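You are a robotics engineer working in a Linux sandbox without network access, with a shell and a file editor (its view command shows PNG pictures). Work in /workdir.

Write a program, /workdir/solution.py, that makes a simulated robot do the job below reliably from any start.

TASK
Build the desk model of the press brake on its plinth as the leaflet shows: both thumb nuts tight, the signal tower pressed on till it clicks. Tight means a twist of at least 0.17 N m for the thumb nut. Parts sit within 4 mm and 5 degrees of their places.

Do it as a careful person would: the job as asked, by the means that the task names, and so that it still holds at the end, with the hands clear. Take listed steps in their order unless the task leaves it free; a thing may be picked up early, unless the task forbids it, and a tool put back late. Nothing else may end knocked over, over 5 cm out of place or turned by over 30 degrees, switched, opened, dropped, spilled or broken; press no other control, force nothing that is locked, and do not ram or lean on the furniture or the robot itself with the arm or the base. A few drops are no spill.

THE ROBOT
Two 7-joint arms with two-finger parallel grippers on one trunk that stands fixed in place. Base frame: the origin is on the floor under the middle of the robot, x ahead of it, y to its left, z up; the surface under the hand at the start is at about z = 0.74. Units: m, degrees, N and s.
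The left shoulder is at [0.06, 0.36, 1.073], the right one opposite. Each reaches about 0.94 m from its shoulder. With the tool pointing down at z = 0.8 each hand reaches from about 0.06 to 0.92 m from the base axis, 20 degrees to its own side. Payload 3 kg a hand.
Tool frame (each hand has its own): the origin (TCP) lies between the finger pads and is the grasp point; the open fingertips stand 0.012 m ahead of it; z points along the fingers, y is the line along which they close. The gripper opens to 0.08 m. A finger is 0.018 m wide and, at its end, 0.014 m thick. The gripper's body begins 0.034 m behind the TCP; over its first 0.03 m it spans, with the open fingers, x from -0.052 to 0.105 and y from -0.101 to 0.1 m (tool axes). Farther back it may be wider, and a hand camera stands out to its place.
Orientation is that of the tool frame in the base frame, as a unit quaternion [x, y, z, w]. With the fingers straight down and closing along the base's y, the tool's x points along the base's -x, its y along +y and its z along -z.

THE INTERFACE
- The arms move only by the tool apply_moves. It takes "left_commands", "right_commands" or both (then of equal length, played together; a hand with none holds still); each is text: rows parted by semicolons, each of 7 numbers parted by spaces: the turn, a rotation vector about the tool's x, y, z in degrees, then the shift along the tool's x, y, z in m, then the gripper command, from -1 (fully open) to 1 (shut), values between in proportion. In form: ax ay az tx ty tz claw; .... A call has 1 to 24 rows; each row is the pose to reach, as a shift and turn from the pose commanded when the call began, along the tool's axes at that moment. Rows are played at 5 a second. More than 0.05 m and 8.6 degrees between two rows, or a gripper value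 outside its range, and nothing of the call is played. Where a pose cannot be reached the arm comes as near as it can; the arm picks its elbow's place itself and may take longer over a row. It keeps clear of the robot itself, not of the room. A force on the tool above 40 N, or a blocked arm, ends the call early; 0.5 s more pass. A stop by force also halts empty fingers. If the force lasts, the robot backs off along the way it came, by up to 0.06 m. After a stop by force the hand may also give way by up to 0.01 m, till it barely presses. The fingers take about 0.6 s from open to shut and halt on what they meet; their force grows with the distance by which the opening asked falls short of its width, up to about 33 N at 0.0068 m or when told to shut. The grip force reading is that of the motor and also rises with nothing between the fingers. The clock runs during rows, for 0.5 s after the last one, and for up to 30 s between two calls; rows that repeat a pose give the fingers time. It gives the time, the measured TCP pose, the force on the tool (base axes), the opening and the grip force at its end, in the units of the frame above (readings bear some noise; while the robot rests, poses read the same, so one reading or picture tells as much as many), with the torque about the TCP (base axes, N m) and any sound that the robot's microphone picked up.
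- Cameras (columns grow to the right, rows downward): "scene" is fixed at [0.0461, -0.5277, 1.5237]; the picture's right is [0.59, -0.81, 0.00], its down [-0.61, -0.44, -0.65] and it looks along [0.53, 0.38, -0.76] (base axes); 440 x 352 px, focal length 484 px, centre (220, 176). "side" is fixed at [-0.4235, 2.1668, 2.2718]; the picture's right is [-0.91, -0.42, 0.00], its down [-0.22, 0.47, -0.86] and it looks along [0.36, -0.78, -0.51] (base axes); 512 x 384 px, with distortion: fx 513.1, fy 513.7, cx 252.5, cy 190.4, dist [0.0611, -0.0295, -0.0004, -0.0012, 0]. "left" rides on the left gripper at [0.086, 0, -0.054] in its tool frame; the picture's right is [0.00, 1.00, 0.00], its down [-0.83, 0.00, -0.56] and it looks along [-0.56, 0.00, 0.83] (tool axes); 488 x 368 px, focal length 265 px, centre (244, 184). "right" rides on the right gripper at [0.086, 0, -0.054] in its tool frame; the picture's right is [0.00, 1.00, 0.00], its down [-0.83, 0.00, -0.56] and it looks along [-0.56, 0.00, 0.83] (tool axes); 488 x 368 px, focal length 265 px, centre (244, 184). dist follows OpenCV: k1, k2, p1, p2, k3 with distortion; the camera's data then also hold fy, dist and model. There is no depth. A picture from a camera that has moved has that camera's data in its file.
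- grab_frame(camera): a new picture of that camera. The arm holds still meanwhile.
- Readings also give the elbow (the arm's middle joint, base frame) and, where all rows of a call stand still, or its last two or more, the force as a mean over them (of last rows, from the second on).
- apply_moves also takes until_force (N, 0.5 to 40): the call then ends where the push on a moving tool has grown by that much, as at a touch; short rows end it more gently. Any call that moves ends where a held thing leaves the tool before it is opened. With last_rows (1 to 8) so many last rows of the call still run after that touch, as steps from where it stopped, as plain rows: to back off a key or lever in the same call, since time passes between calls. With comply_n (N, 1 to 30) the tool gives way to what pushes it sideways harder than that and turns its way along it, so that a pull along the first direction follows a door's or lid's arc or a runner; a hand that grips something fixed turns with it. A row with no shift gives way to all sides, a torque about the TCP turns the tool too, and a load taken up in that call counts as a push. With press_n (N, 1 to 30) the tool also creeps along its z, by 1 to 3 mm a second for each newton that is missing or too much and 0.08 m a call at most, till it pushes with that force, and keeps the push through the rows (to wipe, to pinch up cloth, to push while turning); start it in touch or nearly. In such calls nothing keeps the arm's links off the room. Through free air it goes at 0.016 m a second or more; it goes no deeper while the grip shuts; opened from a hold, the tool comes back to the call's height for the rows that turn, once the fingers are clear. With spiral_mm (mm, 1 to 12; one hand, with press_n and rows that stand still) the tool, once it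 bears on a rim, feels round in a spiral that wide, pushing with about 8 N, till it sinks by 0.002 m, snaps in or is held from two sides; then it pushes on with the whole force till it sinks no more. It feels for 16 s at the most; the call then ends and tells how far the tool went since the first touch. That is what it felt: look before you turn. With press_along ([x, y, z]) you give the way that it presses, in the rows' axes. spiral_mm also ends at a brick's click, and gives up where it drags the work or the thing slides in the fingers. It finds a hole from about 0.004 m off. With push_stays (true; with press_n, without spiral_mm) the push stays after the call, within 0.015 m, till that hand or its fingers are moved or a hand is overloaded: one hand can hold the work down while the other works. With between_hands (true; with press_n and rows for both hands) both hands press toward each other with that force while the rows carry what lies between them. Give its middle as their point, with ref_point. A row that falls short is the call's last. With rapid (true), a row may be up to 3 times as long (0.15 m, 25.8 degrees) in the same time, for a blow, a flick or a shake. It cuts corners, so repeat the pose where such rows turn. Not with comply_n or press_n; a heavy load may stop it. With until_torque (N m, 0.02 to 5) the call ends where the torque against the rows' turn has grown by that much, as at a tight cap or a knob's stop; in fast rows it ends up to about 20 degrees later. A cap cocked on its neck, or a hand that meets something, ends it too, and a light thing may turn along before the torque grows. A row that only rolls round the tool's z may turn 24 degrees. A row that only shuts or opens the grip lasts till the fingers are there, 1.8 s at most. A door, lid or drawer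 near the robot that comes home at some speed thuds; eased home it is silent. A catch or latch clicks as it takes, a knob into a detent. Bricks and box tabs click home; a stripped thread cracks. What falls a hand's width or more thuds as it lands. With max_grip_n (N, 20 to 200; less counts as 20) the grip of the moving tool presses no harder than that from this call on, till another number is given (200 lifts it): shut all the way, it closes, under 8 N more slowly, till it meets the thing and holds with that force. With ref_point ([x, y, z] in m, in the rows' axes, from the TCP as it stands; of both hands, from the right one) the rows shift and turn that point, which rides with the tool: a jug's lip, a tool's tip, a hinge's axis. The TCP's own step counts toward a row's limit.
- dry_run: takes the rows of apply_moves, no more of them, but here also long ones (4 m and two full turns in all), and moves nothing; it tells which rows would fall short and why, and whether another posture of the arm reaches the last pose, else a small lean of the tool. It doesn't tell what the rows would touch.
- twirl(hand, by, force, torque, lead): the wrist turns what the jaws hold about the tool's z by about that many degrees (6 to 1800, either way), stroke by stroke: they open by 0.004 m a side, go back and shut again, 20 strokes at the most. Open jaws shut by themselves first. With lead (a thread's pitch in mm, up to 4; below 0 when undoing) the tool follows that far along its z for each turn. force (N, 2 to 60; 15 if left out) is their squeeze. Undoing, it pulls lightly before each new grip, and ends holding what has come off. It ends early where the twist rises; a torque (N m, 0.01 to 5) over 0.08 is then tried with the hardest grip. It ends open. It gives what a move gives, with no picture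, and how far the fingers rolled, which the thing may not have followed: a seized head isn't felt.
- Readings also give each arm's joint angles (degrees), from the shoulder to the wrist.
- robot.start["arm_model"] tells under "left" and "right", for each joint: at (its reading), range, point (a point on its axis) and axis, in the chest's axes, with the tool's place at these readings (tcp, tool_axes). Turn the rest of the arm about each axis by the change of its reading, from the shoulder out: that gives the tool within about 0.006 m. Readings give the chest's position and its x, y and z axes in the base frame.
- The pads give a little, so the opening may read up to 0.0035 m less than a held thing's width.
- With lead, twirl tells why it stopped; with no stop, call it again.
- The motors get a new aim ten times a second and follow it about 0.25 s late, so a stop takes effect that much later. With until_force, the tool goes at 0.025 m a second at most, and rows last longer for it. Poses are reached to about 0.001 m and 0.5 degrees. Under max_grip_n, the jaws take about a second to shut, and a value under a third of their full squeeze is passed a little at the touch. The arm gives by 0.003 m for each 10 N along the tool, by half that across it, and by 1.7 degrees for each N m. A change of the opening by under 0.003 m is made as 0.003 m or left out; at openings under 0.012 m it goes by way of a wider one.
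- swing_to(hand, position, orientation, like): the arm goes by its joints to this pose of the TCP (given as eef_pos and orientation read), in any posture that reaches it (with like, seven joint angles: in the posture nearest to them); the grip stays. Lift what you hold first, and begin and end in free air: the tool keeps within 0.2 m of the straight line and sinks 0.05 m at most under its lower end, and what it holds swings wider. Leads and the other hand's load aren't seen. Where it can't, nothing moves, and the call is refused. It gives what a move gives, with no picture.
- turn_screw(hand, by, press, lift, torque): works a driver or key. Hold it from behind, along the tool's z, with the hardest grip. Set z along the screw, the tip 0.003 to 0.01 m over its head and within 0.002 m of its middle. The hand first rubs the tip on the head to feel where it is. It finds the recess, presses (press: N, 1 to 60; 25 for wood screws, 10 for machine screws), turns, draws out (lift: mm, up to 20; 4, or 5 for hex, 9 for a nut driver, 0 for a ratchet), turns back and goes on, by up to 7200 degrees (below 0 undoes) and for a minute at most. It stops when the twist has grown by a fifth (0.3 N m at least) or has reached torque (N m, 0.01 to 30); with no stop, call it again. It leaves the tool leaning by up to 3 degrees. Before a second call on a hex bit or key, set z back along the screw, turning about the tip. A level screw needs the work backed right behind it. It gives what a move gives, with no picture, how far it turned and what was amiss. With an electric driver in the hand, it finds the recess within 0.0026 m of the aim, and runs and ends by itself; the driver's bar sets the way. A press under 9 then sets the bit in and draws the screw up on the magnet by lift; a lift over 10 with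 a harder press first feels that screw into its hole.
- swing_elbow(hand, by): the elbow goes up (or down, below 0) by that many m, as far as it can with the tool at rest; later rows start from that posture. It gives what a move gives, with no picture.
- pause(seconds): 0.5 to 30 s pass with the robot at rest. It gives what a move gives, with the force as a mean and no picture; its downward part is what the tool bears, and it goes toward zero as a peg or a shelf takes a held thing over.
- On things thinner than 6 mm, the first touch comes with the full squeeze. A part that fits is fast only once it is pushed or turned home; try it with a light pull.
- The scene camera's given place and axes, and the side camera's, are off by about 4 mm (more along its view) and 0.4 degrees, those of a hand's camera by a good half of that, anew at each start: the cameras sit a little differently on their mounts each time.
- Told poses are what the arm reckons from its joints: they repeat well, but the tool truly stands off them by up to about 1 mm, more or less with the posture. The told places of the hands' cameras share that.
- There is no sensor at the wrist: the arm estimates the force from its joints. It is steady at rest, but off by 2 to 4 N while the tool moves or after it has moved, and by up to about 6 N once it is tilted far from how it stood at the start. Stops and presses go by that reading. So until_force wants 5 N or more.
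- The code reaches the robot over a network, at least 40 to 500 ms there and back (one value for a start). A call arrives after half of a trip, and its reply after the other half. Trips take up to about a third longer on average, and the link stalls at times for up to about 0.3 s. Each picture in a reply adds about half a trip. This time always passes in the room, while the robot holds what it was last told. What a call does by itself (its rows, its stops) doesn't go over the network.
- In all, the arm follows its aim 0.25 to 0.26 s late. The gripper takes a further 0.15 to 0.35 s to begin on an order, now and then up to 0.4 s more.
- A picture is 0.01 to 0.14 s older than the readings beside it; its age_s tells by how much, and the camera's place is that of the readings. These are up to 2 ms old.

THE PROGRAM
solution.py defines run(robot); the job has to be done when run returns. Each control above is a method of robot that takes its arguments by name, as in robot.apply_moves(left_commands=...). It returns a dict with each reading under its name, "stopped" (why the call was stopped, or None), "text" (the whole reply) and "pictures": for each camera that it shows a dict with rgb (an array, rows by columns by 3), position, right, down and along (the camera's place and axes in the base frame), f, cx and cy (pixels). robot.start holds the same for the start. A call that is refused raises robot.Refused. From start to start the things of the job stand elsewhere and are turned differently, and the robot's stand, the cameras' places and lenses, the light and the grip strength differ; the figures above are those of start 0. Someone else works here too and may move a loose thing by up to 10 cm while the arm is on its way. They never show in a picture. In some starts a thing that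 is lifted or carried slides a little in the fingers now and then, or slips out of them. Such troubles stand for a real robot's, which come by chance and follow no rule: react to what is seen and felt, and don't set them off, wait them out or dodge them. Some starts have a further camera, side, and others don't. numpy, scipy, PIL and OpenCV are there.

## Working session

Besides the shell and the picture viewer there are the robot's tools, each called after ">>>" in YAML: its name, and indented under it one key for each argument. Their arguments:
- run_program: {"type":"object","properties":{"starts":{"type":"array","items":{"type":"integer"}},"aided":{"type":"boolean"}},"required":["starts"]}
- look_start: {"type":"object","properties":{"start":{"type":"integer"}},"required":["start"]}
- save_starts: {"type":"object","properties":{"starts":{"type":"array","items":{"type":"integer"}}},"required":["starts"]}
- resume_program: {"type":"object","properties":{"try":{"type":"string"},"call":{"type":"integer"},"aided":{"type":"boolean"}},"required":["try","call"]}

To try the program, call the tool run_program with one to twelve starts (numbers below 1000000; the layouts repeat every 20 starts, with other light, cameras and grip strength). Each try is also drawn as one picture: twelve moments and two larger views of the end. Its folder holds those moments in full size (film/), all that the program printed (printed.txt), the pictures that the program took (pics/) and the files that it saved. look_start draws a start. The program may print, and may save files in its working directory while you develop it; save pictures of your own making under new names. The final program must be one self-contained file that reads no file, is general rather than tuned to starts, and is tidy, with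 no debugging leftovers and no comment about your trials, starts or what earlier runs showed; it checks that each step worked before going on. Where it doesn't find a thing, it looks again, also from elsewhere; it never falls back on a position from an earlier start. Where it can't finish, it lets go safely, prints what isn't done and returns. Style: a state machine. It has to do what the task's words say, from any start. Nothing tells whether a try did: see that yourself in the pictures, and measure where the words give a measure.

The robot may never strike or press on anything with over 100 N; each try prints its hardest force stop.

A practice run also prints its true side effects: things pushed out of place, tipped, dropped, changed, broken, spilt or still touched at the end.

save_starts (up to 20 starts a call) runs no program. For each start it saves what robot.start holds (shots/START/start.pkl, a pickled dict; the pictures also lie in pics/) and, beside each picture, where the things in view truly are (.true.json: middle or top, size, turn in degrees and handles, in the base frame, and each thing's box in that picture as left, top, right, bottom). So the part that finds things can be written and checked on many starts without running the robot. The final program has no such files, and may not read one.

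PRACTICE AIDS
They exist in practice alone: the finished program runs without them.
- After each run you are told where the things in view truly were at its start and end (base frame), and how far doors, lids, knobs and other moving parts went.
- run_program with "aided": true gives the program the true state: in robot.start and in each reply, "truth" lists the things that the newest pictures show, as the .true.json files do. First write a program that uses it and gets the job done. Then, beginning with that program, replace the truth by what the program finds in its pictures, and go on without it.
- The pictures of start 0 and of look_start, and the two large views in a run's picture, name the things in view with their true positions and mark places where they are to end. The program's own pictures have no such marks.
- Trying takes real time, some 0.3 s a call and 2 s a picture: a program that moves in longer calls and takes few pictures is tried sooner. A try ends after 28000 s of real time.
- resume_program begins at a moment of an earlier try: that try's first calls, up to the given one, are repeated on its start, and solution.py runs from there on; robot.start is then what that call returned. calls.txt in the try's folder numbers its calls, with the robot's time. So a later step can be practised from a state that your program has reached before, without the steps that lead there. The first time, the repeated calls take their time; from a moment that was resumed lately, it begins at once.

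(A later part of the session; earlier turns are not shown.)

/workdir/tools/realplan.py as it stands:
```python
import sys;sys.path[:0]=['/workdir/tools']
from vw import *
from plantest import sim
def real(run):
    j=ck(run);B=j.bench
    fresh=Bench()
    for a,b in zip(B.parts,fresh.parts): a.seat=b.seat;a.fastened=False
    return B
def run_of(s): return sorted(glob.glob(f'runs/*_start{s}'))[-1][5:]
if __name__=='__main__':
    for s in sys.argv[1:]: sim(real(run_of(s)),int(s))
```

>>> run_program:
  starts: [202,204,206,210,211,213,218,219,203,209,212,207]
  aided: true

```text
start 202: the program ran to its end; ended at 1159 s after 488 calls; force stops 0; side effects: none; picture: runs/023_start202/film.png
truly, at the start (base frame, m): model plinth middle [0.63, -0.026, 0.749], turned 173.0 degrees; model bed middle [0.727, 0.289, 0.772], turned -96.0 degrees; model die middle [0.564, 0.246, 0.748], turned 16.0 degrees; model back gauge middle [0.671, 0.295, 0.774], turned -96.0 degrees; side frame middle [0.726, -0.174, 0.815], turned -90.0 degrees; side frame middle [0.726, -0.224, 0.815], turned -90.0 degrees; tie bar middle [0.777, 0.283, 0.762], turned -96.0 degrees; model ram middle [0.826, 0.278, 0.775], turned -96.0 degrees; drive housing middle [0.611, -0.191, 0.76], turned 116.0 degrees; drive housing middle [0.535, -0.191, 0.76], turned -97.0 degrees; top cover middle [0.558, -0.282, 0.754], turned 175.0 degrees; fence post middle [0.703, -0.312, 0.796], turned -90.0 degrees; fence post middle [0.767, -0.312, 0.796], turned -90.0 degrees; fence panel middle [0.735, -0.27, 0.781], turned -90.0 degrees; thumb nut middle [0.531, -0.141, 0.747], turned 108.0 degrees; thumb nut middle [0.889, -0.307, 0.747], turned -166.0 degrees
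truly, at the end (base frame, m): model plinth middle [0.63, -0.026, 0.749], turned 173.0 degrees; model bed middle [0.618, 0.008, 0.772], turned 173.0 degrees; model die middle [0.618, 0.008, 0.794], turned -8.0 degrees; model back gauge middle [0.613, -0.028, 0.774], turned 173.0 degrees; side frame middle [0.675, -0.038, 0.815], turned 173.0 degrees; side frame middle [0.552, -0.024, 0.815], turned 172.0 degrees; tie bar middle [0.609, -0.068, 0.859], turned 173.0 degrees; model ram middle [0.618, 0.007, 0.846], turned 173.0 degrees; drive housing middle [0.66, 0.008, 0.857], turned 173.0 degrees; drive housing middle [0.579, 0.018, 0.857], turned 173.0 degrees; top cover middle [0.612, -0.035, 0.892], turned 173.0 degrees; fence post middle [0.724, 0.002, 0.797], turned 83.0 degrees; fence post middle [0.715, -0.073, 0.797], turned -82.0 degrees; fence panel middle [0.72, -0.036, 0.806], turned -7.0 degrees; thumb nut middle [0.551, -0.027, 0.888], turned 7.0 degrees; thumb nut middle [0.675, -0.041, 0.888], turned 137.0 degrees
The model is built.

start 204: the program ran to its end; ended at 1096 s after 504 calls; force stops 0; side effects: none; picture: runs/023_start204/film.png
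truly, at the start (base frame, m): model plinth middle [0.669, -0.057, 0.749], turned 96.0 degrees; model bed middle [0.638, 0.264, 0.772], turned -111.0 degrees; model die middle [0.473, 0.282, 0.748], turned 143.0 degrees; model back gauge middle [0.585, 0.284, 0.774], turned -111.0 degrees; side frame middle [0.7, -0.219, 0.815], turned -85.0 degrees; side frame middle [0.705, -0.269, 0.815], turned -85.0 degrees; tie bar middle [0.684, 0.246, 0.762], turned -111.0 degrees; model ram middle [0.731, 0.228, 0.775], turned -111.0 degrees; drive housing middle [0.439, 0.023, 0.76], turned 120.0 degrees; drive housing middle [0.49, 0.167, 0.76], turned 38.0 degrees; top cover middle [0.513, -0.465, 0.754], turned -146.0 degrees; fence post middle [0.689, -0.359, 0.796], turned -85.0 degrees; fence post middle [0.753, -0.354, 0.796], turned -85.0 degrees; fence panel middle [0.717, -0.315, 0.781], turned -85.0 degrees; thumb nut middle [0.772, 0.037, 0.747], turned 25.0 degrees; thumb nut middle [0.47, -0.041, 0.747], turned 71.0 degrees
truly, at the end (base frame, m): model plinth middle [0.669, -0.057, 0.749], turned 96.0 degrees; model bed middle [0.7, -0.038, 0.772], turned 96.0 degrees; model die middle [0.7, -0.037, 0.794], turned 96.0 degrees; model back gauge middle [0.664, -0.041, 0.774], turned 96.0 degrees; side frame middle [0.667, -0.103, 0.815], turned 95.0 degrees; side frame middle [0.655, 0.02, 0.815], turned 95.0 degrees; tie bar middle [0.624, -0.045, 0.859], turned 96.0 degrees; model ram middle [0.699, -0.038, 0.846], turned 96.0 degrees; drive housing middle [0.701, 0.003, 0.857], turned 96.0 degrees; drive housing middle [0.709, -0.078, 0.857], turned 96.0 degrees; top cover middle [0.658, -0.042, 0.892], turned -84.0 degrees; fence post middle [0.642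, -0.15, 0.797], turned -160.0 degrees; fence post middle [0.718, -0.142, 0.797], turned 5.0 degrees; fence panel middle [0.68, -0.146, 0.806], turned -84.0 degrees; thumb nut middle [0.664, -0.103, 0.888], turned 135.0 degrees; thumb nut middle [0.652, 0.02, 0.888], turned 51.0 degrees
The model is built.

start 206: the program ran to its end; ended at 1071 s after 501 calls; force stops 0; side effects: none; picture: runs/023_start206/film.png
truly, at the start (base frame, m): model plinth middle [0.662, -0.015, 0.749], turned 91.0 degrees; model bed middle [0.644, 0.237, 0.772], turned -72.0 degrees; model die middle [0.508, -0.19, 0.748], turned -148.0 degrees; model back gauge middle [0.59, 0.219, 0.774], turned -72.0 degrees; side frame middle [0.676, -0.224, 0.815], turned -90.0 degrees; side frame middle [0.676, -0.274, 0.815], turned -90.0 degrees; tie bar middle [0.691, 0.253, 0.762], turned -72.0 degrees; model ram middle [0.738, 0.269, 0.775], turned -72.0 degrees; drive housing middle [0.779, 0.086, 0.76], turned 88.0 degrees; drive housing middle [0.809, 0.015, 0.76], turned -83.0 degrees; top cover middle [0.49, -0.349, 0.754], turned -108.0 degrees; fence post middle [0.653, -0.362, 0.796], turned -90.0 degrees; fence post middle [0.717, -0.362, 0.796], turned -90.0 degrees; fence panel middle [0.685, -0.32, 0.781], turned -90.0 degrees; thumb nut middle [0.772, -0.095, 0.747], turned -6.0 degrees; thumb nut middle [0.788, -0.412, 0.747], turned -166.0 degrees
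truly, at the end (base frame, m): model plinth middle [0.662, -0.015, 0.749], turned 91.0 degrees; model bed middle [0.694, 0.001, 0.772], turned -89.0 degrees; model die middle [0.694, 0.001, 0.794], turned 91.0 degrees; model back gauge middle [0.658, 0.001, 0.774], turned 91.0 degrees; side frame middle [0.654, 0.063, 0.815], turned 91.0 degrees; side frame middle [0.656, -0.061, 0.815], turned 91.0 degrees; tie bar middle [0.618, 0.0, 0.859], turned -89.0 degrees; model ram middle [0.693, 0.002, 0.846], turned -89.0 degrees; drive housing middle [0.698, 0.043, 0.857], turned 91.0 degrees; drive housing middle [0.7, -0.039, 0.857], turned 91.0 degrees; top cover middle [0.652, 0.001, 0.892], turned -88.0 degrees; fence post middle [0.628, -0.105, 0.797], turned -164.0 degrees; fence post middle [0.703, -0.104, 0.797], turned 1.0 degrees; fence panel middle [0.665, -0.104, 0.806], turned -89.0 degrees; thumb nut middle [0.651, 0.063, 0.888], turned 165.0 degrees; thumb nut middle [0.653, -0.061, 0.888], turned 171.0 degrees
The model is built.

start 210: the program ran to its end; ended at 1242 s after 529 calls; force stops 0; side effects: none; picture: runs/023_start210/film.png
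truly, at the start (base frame, m): model plinth middle [0.682, 0.004, 0.749], turned -61.0 degrees; model bed middle [0.635, 0.255, 0.772], turned -90.0 degrees; model die middle [0.478, 0.182, 0.748], turned 62.0 degrees; model back gauge middle [0.578, 0.255, 0.774], turned -90.0 degrees; side frame middle [0.668, -0.178, 0.815], turned -102.0 degrees; side frame middle [0.657, -0.226, 0.815], turned -102.0 degrees; tie bar middle [0.685, 0.255, 0.762], turned -90.0 degrees; model ram middle [0.734, 0.255, 0.775], turned -90.0 degrees; drive housing middle [0.507, 0.021, 0.76], turned -161.0 degrees; drive housing middle [0.456, -0.014, 0.76], turned -64.0 degrees; top cover middle [0.482, -0.139, 0.754], turned 166.0 degrees; fence post middle [0.616, -0.308, 0.796], turned -102.0 degrees; fence post middle [0.679, -0.321, 0.796], turned -102.0 degrees; fence panel middle [0.656, -0.274, 0.781], turned -102.0 degrees; thumb nut middle [0.443, -0.23, 0.747], turned 94.0 degrees; thumb nut middle [0.634, -0.4, 0.747], turned 142.0 degrees
truly, at the end (base frame, m): model plinth middle [0.682, 0.004, 0.749], turned -61.0 degrees; model bed middle [0.662, -0.026, 0.772], turned -61.0 degrees; model die middle [0.663, -0.026, 0.794], turned -61.0 degrees; model back gauge middle [0.693, -0.008, 0.774], turned -61.0 degrees; side frame middle [0.727, -0.061, 0.815], turned -62.0 degrees; side frame middle [0.666, 0.047, 0.815], turned -61.0 degrees; tie bar middle [0.729, 0.011, 0.859], turned -61.0 degrees; model ram middle [0.663, -0.026, 0.846], turned -61.0 degrees; drive housing middle [0.638, 0.007, 0.857], turned -61.0 degrees; drive housing middle [0.678, -0.064, 0.857], turned -61.0 degrees; top cover middle [0.7, -0.005, 0.892], turned 119.0 degrees; fence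 post middle [0.67, 0.1, 0.797], turned 29.0 degrees; fence post middle [0.604, 0.063, 0.797], turned -167.0 degrees; fence panel middle [0.637, 0.082, 0.806], turned -60.0 degrees; thumb nut middle [0.669, 0.048, 0.888], turned 83.0 degrees; thumb nut middle [0.729, -0.06, 0.888], turned 70.0 degrees
The model is built.

start 211: the program ran to its end; ended at 1793 s after 706 calls; force stops 0; side effects: none; picture: runs/023_start211/film.png
truly, at the start (base frame, m): model plinth middle [0.597, 0.01, 0.749], turned -90.0 degrees; model bed middle [0.599, 0.301, 0.772], turned -116.0 degrees; model die middle [0.493, 0.063, 0.748], turned 91.0 degrees; model back gauge middle [0.548, 0.326, 0.774], turned -116.0 degrees; side frame middle [0.626, -0.186, 0.815], turned -97.0 degrees; side frame middle [0.619, -0.236, 0.815], turned -97.0 degrees; tie bar middle [0.644, 0.28, 0.762], turned -116.0 degrees; model ram middle [0.688, 0.258, 0.775], turned -116.0 degrees; drive housing middle [0.414, -0.101, 0.76], turned -154.0 degrees; drive housing middle [0.711, -0.052, 0.76], turned 66.0 degrees; top cover middle [0.442, -0.326, 0.754], turned -128.0 degrees; fence post middle [0.585, -0.32, 0.796], turned -97.0 degrees; fence post middle [0.649, -0.329, 0.796], turned -97.0 degrees; fence panel middle [0.622, -0.283, 0.781], turned -97.0 degrees; thumb nut middle [0.422, 0.019, 0.747], turned 77.0 degrees; thumb nut middle [0.387, -0.22, 0.747], turned 117.0 degrees
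truly, at the end (base frame, m): model plinth middle [0.597, 0.01, 0.749], turned -90.0 degrees; model bed middle [0.565, -0.006, 0.772], turned 90.0 degrees; model die middle [0.565, -0.005, 0.794], turned 90.0 degrees; model back gauge middle [0.601, -0.005, 0.774], turned -90.0 degrees; side frame middle [0.604, 0.056, 0.815], turned -90.0 degrees; side frame middle [0.604, -0.068, 0.815], turned -90.0 degrees; tie bar middle [0.641, -0.006, 0.859], turned 90.0 degrees; model ram middle [0.566, -0.006, 0.846], turned 90.0 degrees; drive housing middle [0.56, 0.035, 0.857], turned -90.0 degrees; drive housing middle [0.56, -0.047, 0.857], turned -90.0 degrees; top cover middle [0.607, -0.006, 0.892], turned -90.0 degrees; fence post middle [0.633, 0.1, 0.797], turned 1.0 degrees; fence post middle [0.557, 0.1, 0.797], turned -150.0 degrees; fence panel middle [0.596, 0.1, 0.806], turned -90.0 degrees; thumb nut middle [0.607, -0.068, 0.888], turned 57.0 degrees; thumb nut middle [0.607, 0.056, 0.888], turned 106.0 degrees
The model is built.

start 213: the program ran to its end; ended at 1351 s after 522 calls; force stops 0; side effects: none; picture: runs/023_start213/film.png
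truly, at the start (base frame, m): model plinth middle [0.579, -0.05, 0.749], turned -66.0 degrees; model bed middle [0.578, 0.212, 0.772], turned -91.0 degrees; model die middle [0.396, -0.034, 0.748], turned -54.0 degrees; model back gauge middle [0.522, 0.213, 0.774], turned -91.0 degrees; side frame middle [0.628, -0.248, 0.815], turned -91.0 degrees; side frame middle [0.627, -0.298, 0.815], turned -91.0 degrees; tie bar middle [0.628, 0.212, 0.762], turned -91.0 degrees; model ram middle [0.678, 0.211, 0.775], turned -91.0 degrees; drive housing middle [0.462, 0.121, 0.76], turned -69.0 degrees; drive housing middle [0.718, -0.077, 0.76], turned -83.0 degrees; top cover middle [0.474, -0.281, 0.754], turned 166.0 degrees; fence post middle [0.602, -0.386, 0.796], turned -91.0 degrees; fence post middle [0.666, -0.387, 0.796], turned -91.0 degrees; fence panel middle [0.635, -0.345, 0.781], turned -91.0 degrees; thumb nut middle [0.709, -0.011, 0.747], turned 92.0 degrees; thumb nut middle [0.493, -0.384, 0.747], turned 61.0 degrees
truly, at the end (base frame, m): model plinth middle [0.579, -0.05, 0.749], turned -66.0 degrees; model bed middle [0.556, -0.077, 0.772], turned -66.0 degrees; model die middle [0.556, -0.077, 0.794], turned -66.0 degrees; model back gauge middle [0.589, -0.063, 0.774], turned -66.0 degrees; side frame middle [0.566, -0.005, 0.815], turned -66.0 degrees; side frame middle [0.617, -0.118, 0.815], turned -66.0 degrees; tie bar middle [0.625, -0.047, 0.859], turned -66.0 degrees; model ram middle [0.557, -0.077, 0.846], turned -66.0 degrees; drive housing middle [0.534, -0.042, 0.857], turned -66.0 degrees; drive housing middle [0.568, -0.117, 0.857], turned -66.0 degrees; top cover middle [0.595, -0.06, 0.892], turned 115.0 degrees; fence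 post middle [0.575, 0.047, 0.797], turned 39.0 degrees; fence post middle [0.506, 0.016, 0.797], turned -111.0 degrees; fence panel middle [0.54, 0.032, 0.806], turned -65.0 degrees; thumb nut middle [0.62, -0.117, 0.888], turned -122.0 degrees; thumb nut middle [0.569, -0.004, 0.888], turned 48.0 degrees
The model is built.

start 218: the program ran to its end; ended at 1189 s after 486 calls; force stops 0; side effects: none; picture: runs/023_start218/film.png
truly, at the start (base frame, m): model plinth middle [0.597, -0.04, 0.749], turned -90.0 degrees; model bed middle [0.588, 0.197, 0.772], turned -98.0 degrees; model die middle [0.703, -0.1, 0.748], turned 62.0 degrees; model back gauge middle [0.532, 0.205, 0.774], turned -98.0 degrees; side frame middle [0.665, -0.22, 0.815], turned -78.0 degrees; side frame middle [0.675, -0.269, 0.815], turned -78.0 degrees; tie bar middle [0.638, 0.19, 0.762], turned -98.0 degrees; model ram middle [0.687, 0.183, 0.775], turned -98.0 degrees; drive housing middle [0.448, 0.136, 0.76], turned 111.0 degrees; drive housing middle [0.489, -0.02, 0.76], turned -172.0 degrees; top cover middle [0.454, -0.302, 0.754], turned -112.0 degrees; fence post middle [0.671, -0.36, 0.796], turned -78.0 degrees; fence post middle [0.733, -0.347, 0.796], turned -78.0 degrees; fence panel middle [0.694, -0.312, 0.781], turned -78.0 degrees; thumb nut middle [0.485, -0.111, 0.747], turned -67.0 degrees; thumb nut middle [0.406, 0.049, 0.747], turned 81.0 degrees
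truly, at the end (base frame, m): model plinth middle [0.597, -0.04, 0.749], turned -90.0 degrees; model bed middle [0.565, -0.056, 0.772], turned -90.0 degrees; model die middle [0.565, -0.055, 0.794], turned 90.0 degrees; model back gauge middle [0.601, -0.056, 0.774], turned -90.0 degrees; side frame middle [0.604, 0.006, 0.815], turned -90.0 degrees; side frame middle [0.604, -0.118, 0.815], turned -90.0 degrees; tie bar middle [0.641, -0.056, 0.859], turned 90.0 degrees; model ram middle [0.566, -0.055, 0.846], turned -90.0 degrees; drive housing middle [0.56, -0.096, 0.857], turned -90.0 degrees; drive housing middle [0.56, -0.015, 0.857], turned -90.0 degrees; top cover middle [0.607, -0.055, 0.892], turned -89.0 degrees; fence post middle [0.633, 0.05, 0.797], turned 30.0 degrees; fence post middle [0.557, 0.05, 0.797], turned -120.0 degrees; fence panel middle [0.595, 0.05, 0.806], turned -89.0 degrees; thumb nut middle [0.607, -0.118, 0.888], turned -94.0 degrees; thumb nut middle [0.607, 0.007, 0.888], turned 70.0 degrees
The model is built.

start 219: the program ran to its end; ended at 1378 s after 510 calls; force stops 0; side effects: none; picture: runs/023_start219/film.png
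truly, at the start (base frame, m): model plinth middle [0.658, -0.05, 0.749], turned -7.0 degrees; model bed middle [0.603, 0.194, 0.772], turned -91.0 degrees; model die middle [0.399, 0.23, 0.748], turned 113.0 degrees; model back gauge middle [0.546, 0.195, 0.774], turned -91.0 degrees; side frame middle [0.698, -0.292, 0.815], turned -100.0 degrees; side frame middle [0.69, -0.341, 0.815], turned -100.0 degrees; tie bar middle [0.653, 0.193, 0.762], turned -91.0 degrees; model ram middle [0.703, 0.192, 0.775], turned -91.0 degrees; drive housing middle [0.616, -0.191, 0.76], turned -12.0 degrees; drive housing middle [0.389, 0.057, 0.76], turned -113.0 degrees; top cover middle [0.499, -0.387, 0.754], turned -174.0 degrees; fence post middle [0.652, -0.424, 0.796], turned -100.0 degrees; fence post middle [0.715, -0.435, 0.796], turned -100.0 degrees; fence panel middle [0.69, -0.388, 0.781], turned -100.0 degrees; thumb nut middle [0.441, -0.088, 0.747], turned -75.0 degrees; thumb nut middle [0.563, -0.259, 0.747], turned 129.0 degrees
truly, at the end (base frame, m): model plinth middle [0.658, -0.05, 0.749], turned -7.0 degrees; model bed middle [0.67, -0.084, 0.772], turned -7.0 degrees; model die middle [0.67, -0.084, 0.794], turned 173.0 degrees; model back gauge middle [0.674, -0.049, 0.774], turned -7.0 degrees; side frame middle [0.613, -0.038, 0.815], turned -7.0 degrees; side frame middle [0.736, -0.052, 0.815], turned -7.0 degrees; tie bar middle [0.679, -0.009, 0.859], turned -7.0 degrees; model ram middle [0.67, -0.083, 0.846], turned -7.0 degrees; drive housing middle [0.628, -0.084, 0.857], turned -7.0 degrees; drive housing middle [0.709, -0.094, 0.857], turned -7.0 degrees; top cover middle [0.675, -0.042, 0.892], turned 174.0 degrees; fence post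 middle [0.573, -0.004, 0.797], turned -98.0 degrees; fence post middle [0.564, -0.079, 0.797], turned -100.0 degrees; fence panel middle [0.569, -0.042, 0.806], turned -6.0 degrees; thumb nut middle [0.613, -0.035, 0.888], turned -100.0 degrees; thumb nut middle [0.737, -0.049, 0.888], turned 105.0 degrees
The model is built.

start 203: the program ran to its end; ended at 1207 s after 543 calls; force stops 0; side effects: none; picture: runs/023_start203/film.png
truly, at the start (base frame, m): model plinth middle [0.804, -0.03, 0.749], turned 11.0 degrees; model bed middle [0.743, 0.218, 0.772], turned -91.0 degrees; model die middle [0.605, 0.28, 0.748], turned 48.0 degrees; model back gauge middle [0.686, 0.219, 0.774], turned -91.0 degrees; side frame middle [0.798, -0.225, 0.815], turned -105.0 degrees; side frame middle [0.785, -0.273, 0.815], turned -105.0 degrees; tie bar middle [0.793, 0.217, 0.762], turned -91.0 degrees; model ram middle [0.842, 0.216, 0.775], turned -91.0 degrees; drive housing middle [0.742, -0.149, 0.76], turned -12.0 degrees; drive housing middle [0.61, -0.094, 0.76], turned -1.0 degrees; top cover middle [0.607, -0.332, 0.754], turned 81.0 degrees; fence post middle [0.74, -0.353, 0.796], turned -105.0 degrees; fence post middle [0.802, -0.369, 0.796], turned -105.0 degrees; fence panel middle [0.782, -0.32, 0.781], turned -105.0 degrees; thumb nut middle [0.811, 0.087, 0.747], turned 110.0 degrees; thumb nut middle [0.571, -0.138, 0.747], turned -115.0 degrees
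truly, at the end (base frame, m): model plinth middle [0.696, -0.068, 0.749], turned 9.0 degrees; model bed middle [0.716, -0.097, 0.772], turned 9.0 degrees; model die middle [0.716, -0.098, 0.794], turned 9.0 degrees; model back gauge middle [0.711, -0.062, 0.774], turned 8.0 degrees; side frame middle [0.771, -0.049, 0.815], turned 8.0 degrees; side frame middle [0.649, -0.068, 0.815], turned 9.0 degrees; tie bar middle [0.705, -0.022, 0.859], turned 9.0 degrees; model ram middle [0.716, -0.096, 0.846], turned 9.0 degrees; drive housing middle [0.758, -0.096, 0.857], turned 9.0 degrees; drive housing middle [0.677, -0.109, 0.857], turned 9.0 degrees; top cover middle [0.71, -0.055, 0.892], turned -171.0 degrees; fence post middle [0.601, -0.047, 0.797], turned -112.0 degrees; fence post middle [0.613, -0.122, 0.797], turned -96.0 degrees; fence panel middle [0.608, -0.085, 0.806], turned 9.0 degrees; thumb nut middle [0.771, -0.046, 0.888], turned 113.0 degrees; thumb nut middle [0.649, -0.065, 0.888], turned -160.0 degrees
The model is built.

start 209: the program ran to its end; ended at 1184 s after 508 calls; force stops 0; side effects: none; picture: runs/023_start209/film.png
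truly, at the start (base frame, m): model plinth middle [0.682, 0.009, 0.749], turned 97.0 degrees; model bed middle [0.686, 0.3, 0.772], turned -83.0 degrees; model die middle [0.522, 0.079, 0.748], turned -159.0 degrees; model back gauge middle [0.63, 0.294, 0.774], turned -83.0 degrees; side frame middle [0.761, -0.187, 0.815], turned -89.0 degrees; side frame middle [0.761, -0.237, 0.815], turned -89.0 degrees; tie bar middle [0.736, 0.306, 0.762], turned -83.0 degrees; model ram middle [0.785, 0.312, 0.775], turned -83.0 degrees; drive housing middle [0.538, -0.14, 0.76], turned -154.0 degrees; drive housing middle [0.5, -0.004, 0.76], turned -116.0 degrees; top cover middle [0.578, -0.351, 0.754], turned 151.0 degrees; fence post middle [0.74, -0.326, 0.796], turned -89.0 degrees; fence post middle [0.804, -0.325, 0.796], turned -89.0 degrees; fence panel middle [0.771, -0.283, 0.781], turned -89.0 degrees; thumb nut middle [0.532, 0.159, 0.747], turned -166.0 degrees; thumb nut middle [0.788, -0.043, 0.747], turned 89.0 degrees
truly, at the end (base frame, m): model plinth middle [0.682, 0.009, 0.749], turned 97.0 degrees; model bed middle [0.712, 0.029, 0.772], turned -83.0 degrees; model die middle [0.713, 0.029, 0.794], turned 97.0 degrees; model back gauge middle [0.677, 0.025, 0.774], turned 96.0 degrees; side frame middle [0.666, 0.086, 0.815], turned 96.0 degrees; side frame middle [0.681, -0.037, 0.815], turned 97.0 degrees; tie bar middle [0.637, 0.02, 0.859], turned -83.0 degrees; model ram middle [0.712, 0.028, 0.846], turned -83.0 degrees; drive housing middle [0.722, -0.012, 0.857], turned 97.0 degrees; drive housing middle [0.713, 0.07, 0.857], turned 97.0 degrees; top cover middle [0.671, 0.023, 0.892], turned 98.0 degrees; fence post middle [0.657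, -0.085, 0.797], turned -159.0 degrees; fence post middle [0.733, -0.076, 0.797], turned 7.0 degrees; fence panel middle [0.695, -0.08, 0.806], turned 97.0 degrees; thumb nut middle [0.663, 0.085, 0.888], turned 179.0 degrees; thumb nut middle [0.678, -0.038, 0.888], turned 45.0 degrees
The model is built.

start 212: the program ran to its end; ended at 1093 s after 497 calls; force stops 0; side effects: none; picture: runs/023_start212/film.png
truly, at the start (base frame, m): model plinth middle [0.707, -0.079, 0.749], turned 175.0 degrees; model bed middle [0.645, 0.173, 0.772], turned -64.0 degrees; model die middle [0.495, 0.165, 0.748], turned 74.0 degrees; model back gauge middle [0.593, 0.148, 0.774], turned -64.0 degrees; side frame middle [0.706, -0.252, 0.815], turned -85.0 degrees; side frame middle [0.711, -0.302, 0.815], turned -85.0 degrees; tie bar middle [0.69, 0.195, 0.762], turned -64.0 degrees; model ram middle [0.734, 0.216, 0.775], turned -64.0 degrees; drive housing middle [0.433, -0.061, 0.76], turned -114.0 degrees; drive housing middle [0.561, -0.266, 0.76], turned -149.0 degrees; top cover middle [0.521, -0.403, 0.754], turned -38.0 degrees; fence post middle [0.695, -0.392, 0.796], turned -85.0 degrees; fence post middle [0.759, -0.386, 0.796], turned -85.0 degrees; fence panel middle [0.723, -0.347, 0.781], turned -85.0 degrees; thumb nut middle [0.432, -0.172, 0.747], turned 31.0 degrees; thumb nut middle [0.51, -0.008, 0.747], turned 28.0 degrees
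truly, at the end (base frame, m): model plinth middle [0.687, -0.086, 0.749], turned 178.0 degrees; model bed middle [0.672, -0.053, 0.772], turned -2.0 degrees; model die middle [0.673, -0.053, 0.794], turned -2.0 degrees; model back gauge middle [0.671, -0.089, 0.774], turned 178.0 degrees; side frame middle [0.733, -0.094, 0.815], turned 178.0 degrees; side frame middle [0.609, -0.09, 0.815], turned 178.0 degrees; tie bar middle [0.669, -0.129, 0.859], turned -2.0 degrees; model ram middle [0.672, -0.054, 0.846], turned -2.0 degrees; drive housing middle [0.632, -0.046, 0.857], turned 178.0 degrees; drive housing middle [0.713, -0.049, 0.857], turned 178.0 degrees; top cover middle [0.671, -0.095, 0.892], turned -2.0 degrees; fence post middle [0.776, -0.125, 0.797], turned -77.0 degrees; fence post middle [0.778, -0.049, 0.797], turned 88.0 degrees; fence panel middle [0.777, -0.087, 0.806], turned -2.0 degrees; thumb nut middle [0.609, -0.093, 0.888], turned 6.0 degrees; thumb nut middle [0.733, -0.097, 0.888], turned 5.0 degrees
The model is built.

start 207: the program ran to its end; ended at 1349 s after 609 calls; force stops 0; side effects: none; picture: runs/023_start207/film.png
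truly, at the start (base frame, m): model plinth middle [0.661, 0.113, 0.749], turned 170.0 degrees; model bed middle [0.653, 0.314, 0.772], turned -101.0 degrees; model die middle [0.488, -0.024, 0.748], turned -106.0 degrees; model back gauge middle [0.598, 0.325, 0.774], turned -101.0 degrees; side frame middle [0.695, -0.114, 0.815], turned -99.0 degrees; side frame middle [0.687, -0.164, 0.815], turned -99.0 degrees; tie bar middle [0.702, 0.304, 0.762], turned -101.0 degrees; model ram middle [0.751, 0.294, 0.775], turned -101.0 degrees; drive housing middle [0.6, 0.0, 0.76], turned -51.0 degrees; drive housing middle [0.445, 0.227, 0.76], turned -91.0 degrees; top cover middle [0.494, -0.176, 0.754], turned -142.0 degrees; fence post middle [0.651, -0.247, 0.796], turned -99.0 degrees; fence post middle [0.714, -0.257, 0.796], turned -99.0 degrees; fence panel middle [0.689, -0.211, 0.781], turned -99.0 degrees; thumb nut middle [0.426, -0.078, 0.747], turned -129.0 degrees; thumb nut middle [0.509, 0.209, 0.747], turned -18.0 degrees
truly, at the end (base frame, m): model plinth middle [0.589, 0.095, 0.749], turned 172.0 degrees; model bed middle [0.577, 0.129, 0.772], turned 172.0 degrees; model die middle [0.577, 0.129, 0.794], turned 173.0 degrees; model back gauge middle [0.573, 0.093, 0.774], turned 172.0 degrees; side frame middle [0.511, 0.098, 0.815], turned 172.0 degrees; side frame middle [0.633, 0.082, 0.815], turned 172.0 degrees; tie bar middle [0.567, 0.053, 0.859], turned 173.0 degrees; model ram middle [0.577, 0.128, 0.846], turned 173.0 degrees; drive housing middle [0.618, 0.128, 0.857], turned 173.0 degrees; drive housing middle [0.538, 0.139, 0.857], turned 173.0 degrees; top cover middle [0.571, 0.087, 0.892], turned -7.0 degrees; fence post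 middle [0.674, 0.047, 0.797], turned -98.0 degrees; fence post middle [0.684, 0.123, 0.797], turned 68.0 degrees; fence panel middle [0.679, 0.085, 0.806], turned -7.0 degrees; thumb nut middle [0.633, 0.079, 0.888], turned -83.0 degrees; thumb nut middle [0.51, 0.095, 0.888], turned 16.0 degrees
The model is built.
```

```bash
cd /workdir && python tools/st.py 023 2>&1 | tail -60; cat /tmp/fuzz.txt | tail -30; ps aux | grep -c "sim.py"
```

```text
023_start202 SURVEY, gauge:l, bed:l G C AIM INSERT AIM INSERT RELEASE INSPECT, SET_ASIDE-nut:r/16, die:l, frame:r, frame:r, ram:l, bar:l, housing:r, housing:r, cover:r, nut:l, nut:r, post:r/8, post:r, tower:l, panel:r G C AIM INSERT AIM INSERT AIM INSERT RELEASE INSPECT FINISH 
023_start203 SURVEY, gauge:l/27, bed:l/16, SET_ASIDE-housing:r, TOW-bed:r G TOW RELEASE INSPECT, TOW-bed:r G TOW RELEASE INSPECT, SET_ASIDE-housing:r, SET_ASIDE-nut:l/16, die:l/8, frame:r, frame:r, ram:l/16, bar:l, housing:r, housing:l/27, cover:r, nut:l, nut:r, post:r/16, post:r, tower:r, panel:r/8 FINISH 
023_start204 SURVEY, gauge:l, bed:l, SET_ASIDE-nut:l/16, die:l, frame:r, frame:r, ram:l, bar:l, housing:r, housing:l, cover:r, nut:r, nut:l, post:r/8, post:r, tower:r, panel:r/16 FINISH 
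023_start206 SURVEY, gauge:l/16, bed:l, SET_ASIDE-housing:l/16, die:l, frame:r, frame:r, ram:l, bar:l, housing:l, housing:l/27, cover:r, nut:r, nut:r, post:r/8, post:r, tower:l G C AIM INSERT AIM INSERT PRESS !snap INSPECT, panel:r/16 G C AIM INSERT AIM INSERT RELEASE INSPECT FINISH 
023_start207 SURVEY, gauge:l S S S, gauge:l, bed:l G C AIM INSERT AIM INSERT AIM INSERT RELEASE INSPECT, SET_ASIDE-tower:l, TOW-bed:l G TOW RELEASE INSPECT, SET_ASIDE-housing:l/8, SET_ASIDE-nut:l, die:r, frame:r, frame:r, ram:l, bar:l, housing:r, housing:l, cover:r, nut:l, nut:l, post:r/8, post:r, tower:l G C !slip S, tower:l, panel:r FINISH 
023_start209 SURVEY, gauge:l, bed:l, SET_ASIDE-nut:r/8, die:l, frame:r, frame:r, ram:l, bar:l, housing:l, housing:l/8, cover:r, nut:l, nut:l, post:r/8, post:r, tower:l/16 G C AIM INSERT AIM INSERT PRESS !snap INSPECT, panel:r/8 FINISH 
023_start210 SURVEY, gauge:l S S S, gauge:l G C AIM INSERT AIM INSERT RELEASE INSPECT, bed:l, die:l S S, die:l/11, frame:r, frame:r, ram:l, bar:l, housing:r, housing:l, cover:r, nut:r, nut:r, post:r/8, post:r, tower:l/8, panel:r/8 FINISH 
023_start211 SURVEY, gauge:l S S S, gauge:l, bed:l, SET_ASIDE-die:r/8, SET_ASIDE-housing:r, die:r, frame:r, frame:r G C AIM INSERT AIM INSERT RELEASE INSPECT, ram:l, bar:l, housing:r, housing:l, cover:r, nut:r, nut:l, post:r/8, post:r/8, tower:r G C AIM INSERT AIM INSERT PRESS !snap INSPECT, panel:r/8 G C AIM INSERT AIM INSERT AIM INSERT AIM INSERT AIM INSERT AIM INSERT AIM INSERT AIM INSERT AIM INSERT AIM INSERT AIM INSERT AIM INSERT AIM INSERT AIM INSERT AIM INSERT AIM INSERT C AIM SET_DOWN, panel:r/8 FINISH 
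023_start212 SURVEY, gauge:r, bed:l, TOW-bed:l G TOW RELEASE INSPECT, TOW-bed:r G TOW RELEASE INSPECT, die:r, frame:r, frame:r, ram:l, bar:l, housing:r, housing:r, cover:r, nut:r, nut:l, post:r/8, post:r, tower:r, panel:r G C AIM INSERT AIM INSERT RELEASE INSPECT FINISH 
023_start213 SURVEY, gauge:l, bed:l, SET_ASIDE-housing:r/8, die:l, frame:r, frame:r, ram:l, bar:l, housing:l, housing:l, cover:r, nut:r, nut:r, post:r/8, post:r/8, tower:l, panel:r/8 FINISH 
023_start218 SURVEY, gauge:l, bed:l, die:r/27, frame:r, frame:r, ram:l, bar:l, housing:r/8, housing:r/16, cover:r, nut:l, nut:l, post:r/8, post:r/8, tower:l G C AIM INSERT AIM INSERT PRESS !snap INSPECT, panel:r/8 FINISH 
023_start219 SURVEY, gauge:l, bed:l, SET_ASIDE-housing:r, die:l, frame:r, frame:r, ram:l, bar:l, housing:l, housing:r, cover:r, nut:l, nut:r, post:r/8, post:r G S, post:r, tower:l G C AIM INSERT AIM INSERT AIM INSERT AIM INSERT PRESS !snap INSPECT, panel:r/8 FINISH 
The model is built.
160:3:0.5 unfitted: ['tie bar'] clock 1408 cpu 216
The model is built.
161:3:0.5 unfitted: [] clock 1115 cpu 188
Not done: ram, drive housing, drive housing, top cover, thumb nut, thumb nut, fence post, fence post, signal tower, fence panel
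162:3:0.5 unfitted: ['ram', 'drive housing', 'drive housing', 'top cover', 'thumb nut', 'thumb nut', 'fence post', 'fence post', 'signal tower', 'fence panel'] clock 741 cpu 205
Not done: drive housing, top cover, thumb nut, thumb nut, fence post, fence post, signal tower, fence panel
164:3:0.5 unfitted: ['drive housing', 'top cover', 'thumb nut', 'thumb nut', 'fence post', 'fence post', 'signal tower', 'fence panel'] clock 691 cpu 163
The model is built.
145:3:0.5 unfitted: [] clock 1596 cpu 250
Not done: fence panel
166:3:0.5 unfitted: ['tie bar', 'fence panel'] clock 1382 cpu 211
The model is built.
148:3:0.5 unfitted: [] clock 1285 cpu 186
The model is built.
169:3:0.5 unfitted: [] clock 1371 cpu 193
Not done: thumb nut, fence post, fence post, signal tower, fence panel
170:3:0.5 unfitted: ['thumb nut', 'fence post', 'fence post', 'signal tower', 'fence panel'] clock 852 cpu 126
Not done: fence post, fence post, signal tower, fence panel
171:3:0.5 unfitted: ['fence post', 'fence post', 'signal tower', 'fence panel'] clock 1404 cpu 249
The model is built.
152:3:0.5 unfitted: [] clock 1207 cpu 172
Not done: signal tower, fence panel
173:3:0.5 unfitted: ['signal tower', 'fence panel'] clock 1445 cpu 518
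The model is built.
154:3:0.5 unfitted: [] clock 1405 cpu 165
The model is built.
155:3:0.5 unfitted: [] clock 1140 cpu 126
1
```

```bash
cd /workdir && rm -rf /tmp/src023 && cp -r src /tmp/src023 && cp -r src src_backup023 && cat /tmp/fuzz.txt | head -20; python tools/st.py sim_ 2>&1 | tail -20 | cut -c1-1500
```

```text
The model is built.
160:3:0.5 unfitted: ['tie bar'] clock 1408 cpu 216
The model is built.
161:3:0.5 unfitted: [] clock 1115 cpu 188
Not done: ram, drive housing, drive housing, top cover, thumb nut, thumb nut, fence post, fence post, signal tower, fence panel
162:3:0.5 unfitted: ['ram', 'drive housing', 'drive housing', 'top cover', 'thumb nut', 'thumb nut', 'fence post', 'fence post', 'signal tower', 'fence panel'] clock 741 cpu 205
Not done: drive housing, top cover, thumb nut, thumb nut, fence post, fence post, signal tower, fence panel
164:3:0.5 unfitted: ['drive housing', 'top cover', 'thumb nut', 'thumb nut', 'fence post', 'fence post', 'signal tower', 'fence panel'] clock 691 cpu 163
The model is built.
145:3:0.5 unfitted: [] clock 1596 cpu 250
Not done: fence panel
166:3:0.5 unfitted: ['tie bar', 'fence panel'] clock 1382 cpu 211
The model is built.
148:3:0.5 unfitted: [] clock 1285 cpu 186
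The model is built.
169:3:0.5 unfitted: [] clock 1371 cpu 193
Not done: thumb nut, fence post, fence post, signal tower, fence panel
170:3:0.5 unfitted: ['thumb nut', 'fence post', 'fence post', 'signal tower', 'fence panel'] clock 852 cpu 126
Not done: fence post, fence post, signal tower, fence panel
171:3:0.5 unfitted: ['fence post', 'fence post', 'signal tower', 'fence panel'] clock 1404 cpu 249
sim_s145_3 SURVEY, gauge:l, bed:l, TOW-bed:l G TOW RELEASE INSPECT, SET_ASIDE-housing:l/8, die:r, frame:r G C !slip S S, frame:r/51 G C !slip S S, frame:r/58, frame:r, ram:l G C !slip S, HO-ram:r/42 G S, HO-ram:l/47 G S, HO-ram:l/41 G S, HO-ram:r/43 G S, HO-ram:l/41 G C HO ok, bar:l, housing:l, housing:l, cover:r, nut:r, nut:r G C !slip S, HO-nut:r G C HO C AIM INSERT START_THREAD TIGHTEN RELEASE INSPECT, post:r/8, post:r G C !slip S S, HO-post:l/8 G C HO ok, tower:l G C AIM INSERT PRESS INSPECT, panel:r/8 G C !slip S S, HO-panel:r/28 G C HO ok FINISH 
sim_s148_3 SURVEY, gauge:l, bed:l, TOW-bed:l G TOW RELEASE INSPECT, SET_ASIDE-housing:r/16, die:l, frame:r, frame:r, ram:l G C !slip S S, HO-ram:r/14 G C !slip S, ram:l/47, bar:l, housing:r, housing:r, cover:r, nut:l, nut:r, post:r/8 G C !slip S S, HO-post:l G C !slip S, post:l/40, post:r/8 G C !slip S S, HO-post:r/16 G C HO ok, tower:l/27 G C AIM INSERT PRESS INSPECT, panel:r/8 FINISH 
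sim_s152_3 SURVEY, gauge:r, bed:l, TOW-bed:l G TOW RELEASE INSPECT, die:r, frame:r, frame:r, ram:l, bar:l G !slip S, HO-bar:l/3 G C !slip S, HO-bar:l/1 G C HO ok, housing:r, housing:r, cover:r, nut:r G C !slip S, nut:l, nut:r, post:r/8, post:r G C !slip S S, HO-post:r/27 G C !slip S S, HO-post:l G C HO ok, tower:r G C AIM INSERT PRESS INSPECT, panel:r FINISH 
sim_s154_3 SURVEY, gauge:l, bed:l, SET_ASIDE-die:r/11, TOW-bed:l G TOW RELEASE INSPECT, SET_ASIDE-housing:r/40, SET_ASIDE-tower:l/40, die:l, frame:r, frame:r, ram:l G C !slip S, HO-ram:l/26 G C HO ok, bar:l, housing:l G C !slip S, HO-housing:r G C HO ok, housing:r/8, cover:r G C !slip S, cover:r, nut:l, nut:r, post:r/8 G C !slip S S, HO-post:r/27 G C HO ok, post:r/8 G C !slip S S, post:r/50, tower:r G C AIM INSERT PRESS INSPECT, panel:r/8 G !slip S, panel:r/10 FINISH 
sim_s155_3 SURVEY, gauge:l, bed:l, SET_ASIDE-nut:r/8, die:l/8, frame:r, frame:r G !slip S S, frame:r/27, ram:l, bar:l G !slip S, bar:l/5, housing:r, housing:l G C !slip S S, HO-housing:l/16 G C HO ok, cover:r, nut:l, nut:l, post:r/8, post:r, tower:l G C AIM INSERT PRESS INSPECT, panel:r/8 FINISH 
sim_s160_3 SURVEY, gauge:l, bed:l, SET_ASIDE-housing:r, die:r, frame:r, frame:r G !slip S, frame:r/3, ram:l G C !slip S, ram:l/37 G C !slip S S, HO-ram:r/20 G C HO ok, bar:l G C !slip S, HO-bar:r/8 G C HO ok, housing:r, housing:r, cover:r, nut:r G C !slip S, HO-nut:r/27 G C HO C AIM INSERT START_THREAD TIGHTEN RELEASE INSPECT, nut:r, post:r/8, post:r/8, tower:l G C !slip S S, HO-tower:r/16 G C HO C HO C AIM INSERT PRESS INSPECT, panel:r/8 FINISH 
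sim_s161_3 SURVEY, gauge:l, bed:r, die:r, frame:r G C !slip S, frame:r/26, frame:r/26 G S, frame:r/22, frame:r, ram:l, bar:l, housing:l G C !slip S, housing:l G C AIM INSERT !slip S, housing:l/6, housing:l, cover:r, nut:r, nut:l, post:r/8, post:r, tower:l G C AIM INSERT PRESS INSPECT, panel:r/16 FINISH 
sim_s162_3 SURVEY, gauge:l, bed:l, SET_ASIDE-nut:r/16, die:l, frame:r, frame:r G !slip S, frame:r/2, ram:l G C !slip S S, bar:l, DRAG-ram:l DRAG S, DRAG-ram:l DRAG S, DRAG-ram:l DRAG S, DRAG-ram:l DRAG S, DRAG-ram:l DRAG S, DRAG-ram:l DRAG S, DRAG-ram:l DRAG S, DRAG-ram:l DRAG S, DRAG-ram:l DRAG S FINISH 
sim_s164_3 SURVEY, gauge:l, bed:l, SET_ASIDE-nut:l/16, die:l, frame:r, frame:r G C !slip S S, HO-frame:r/8 G C HO ok, ram:l G C !slip S, ram:l/27, bar:l G C !slip S, HO-bar:r/31 G C HO ok, housing:r G C !slip S S, housing:l FINISH 
sim_s166_3 SURVEY, gauge:l/16, bed:l, SET_ASIDE-housing:l/16, die:l, frame:r, frame:r G C !slip S S, HO-frame:r/5 G C HO ok, ram:l, bar:l, housing:l, housing:l/27, cover:r, nut:r, nut:r, post:r/8, post:r, tower:l G !slip S, tower:l G C AIM INSERT PRESS INSPECT, panel:r/16 G C AIM INSERT !slip S, panel:r/16 G C AIM INSERT !slip S, panel:r/16 G S, panel:r/16 G S, panel:r/8 G S, panel:r/16 G S, panel:r/16 G S, panel:r/16 G S, panel:r/16 G S, panel:r/16 G S FINISH 
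sim_s169_3 SURVEY, gauge:l, bed:l, SET_ASIDE-nut:r/8, die:l, frame:r, frame:r G C !slip S S, HO-frame:r/16 G C HO C AIM INSERT !slip S S, HO-frame:r/1 G C HO ok, ram:l G C AIM INSERT !slip S, ram:l/1, bar:l, housing:l G C !slip S S, HO-housing:r/8 G C HO ok, housing:l/8, cover:r G C !slip S, cover:r, nut:r, nut:l, post:r/8, post:r G C !slip S S, post:r/50, tower:l/16 G C AIM INSERT PRESS INSPECT, panel:r/8 FINISH 
sim_s170_3 SURVEY, gauge:l, bed:l, die:l, frame:r, frame:r G C !slip S S, HO-frame:r/8 G C HO C HO ok, ram:l, bar:l G C !slip S, HO-bar:l/16 G C HO ok, housing:r, housing:l, cover:r, nut:r, nut:r G !slip S, nut:r G C !slip S FINISH 
sim_s171_3 SURVEY, gauge:l, bed:l, SET_ASIDE-die:r/8, SET_ASIDE-housing:r, die:r, frame:r, frame:r, ram:l, bar:l G C !slip S, HO-bar:l/4 G C !slip S, HO-bar:l/1 G C HO C !slip S S, HO-bar:l/1 G C HO ok, housing:r, housing:l, cover:r, nut:l G C !slip S, nut:r, nut:l S S S S S S S S S S S S S S S FINISH 
sim_s173_3 SURVEY, gauge:l, bed:l, SET_ASIDE-housing:r/8, die:l, frame:r G C !slip S S, HO-frame:r/11 G C HO ok, frame:r, ram:l, bar:l, housing:l, housing:l, cover:r, nut:r, nut:r, post:r/8 G !slip S S, HO-post:r G C HO ok, post:r/8, tower:r G C !slip S S, DRAG-tower:l/20 DRAG S, DRAG-tower:l/20 DRAG S, DRAG-tower:l/20 DRAG S, DRAG-tower:l/20 DRAG S, DRAG-tower:l/20 DRAG S, DRAG-tower:l/20 DRAG S, DRAG-tower:l/20 DRAG S, DRAG-tower:l/20 DRAG S, DRAG-tower:l/20 DRAG S FINISH 
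```

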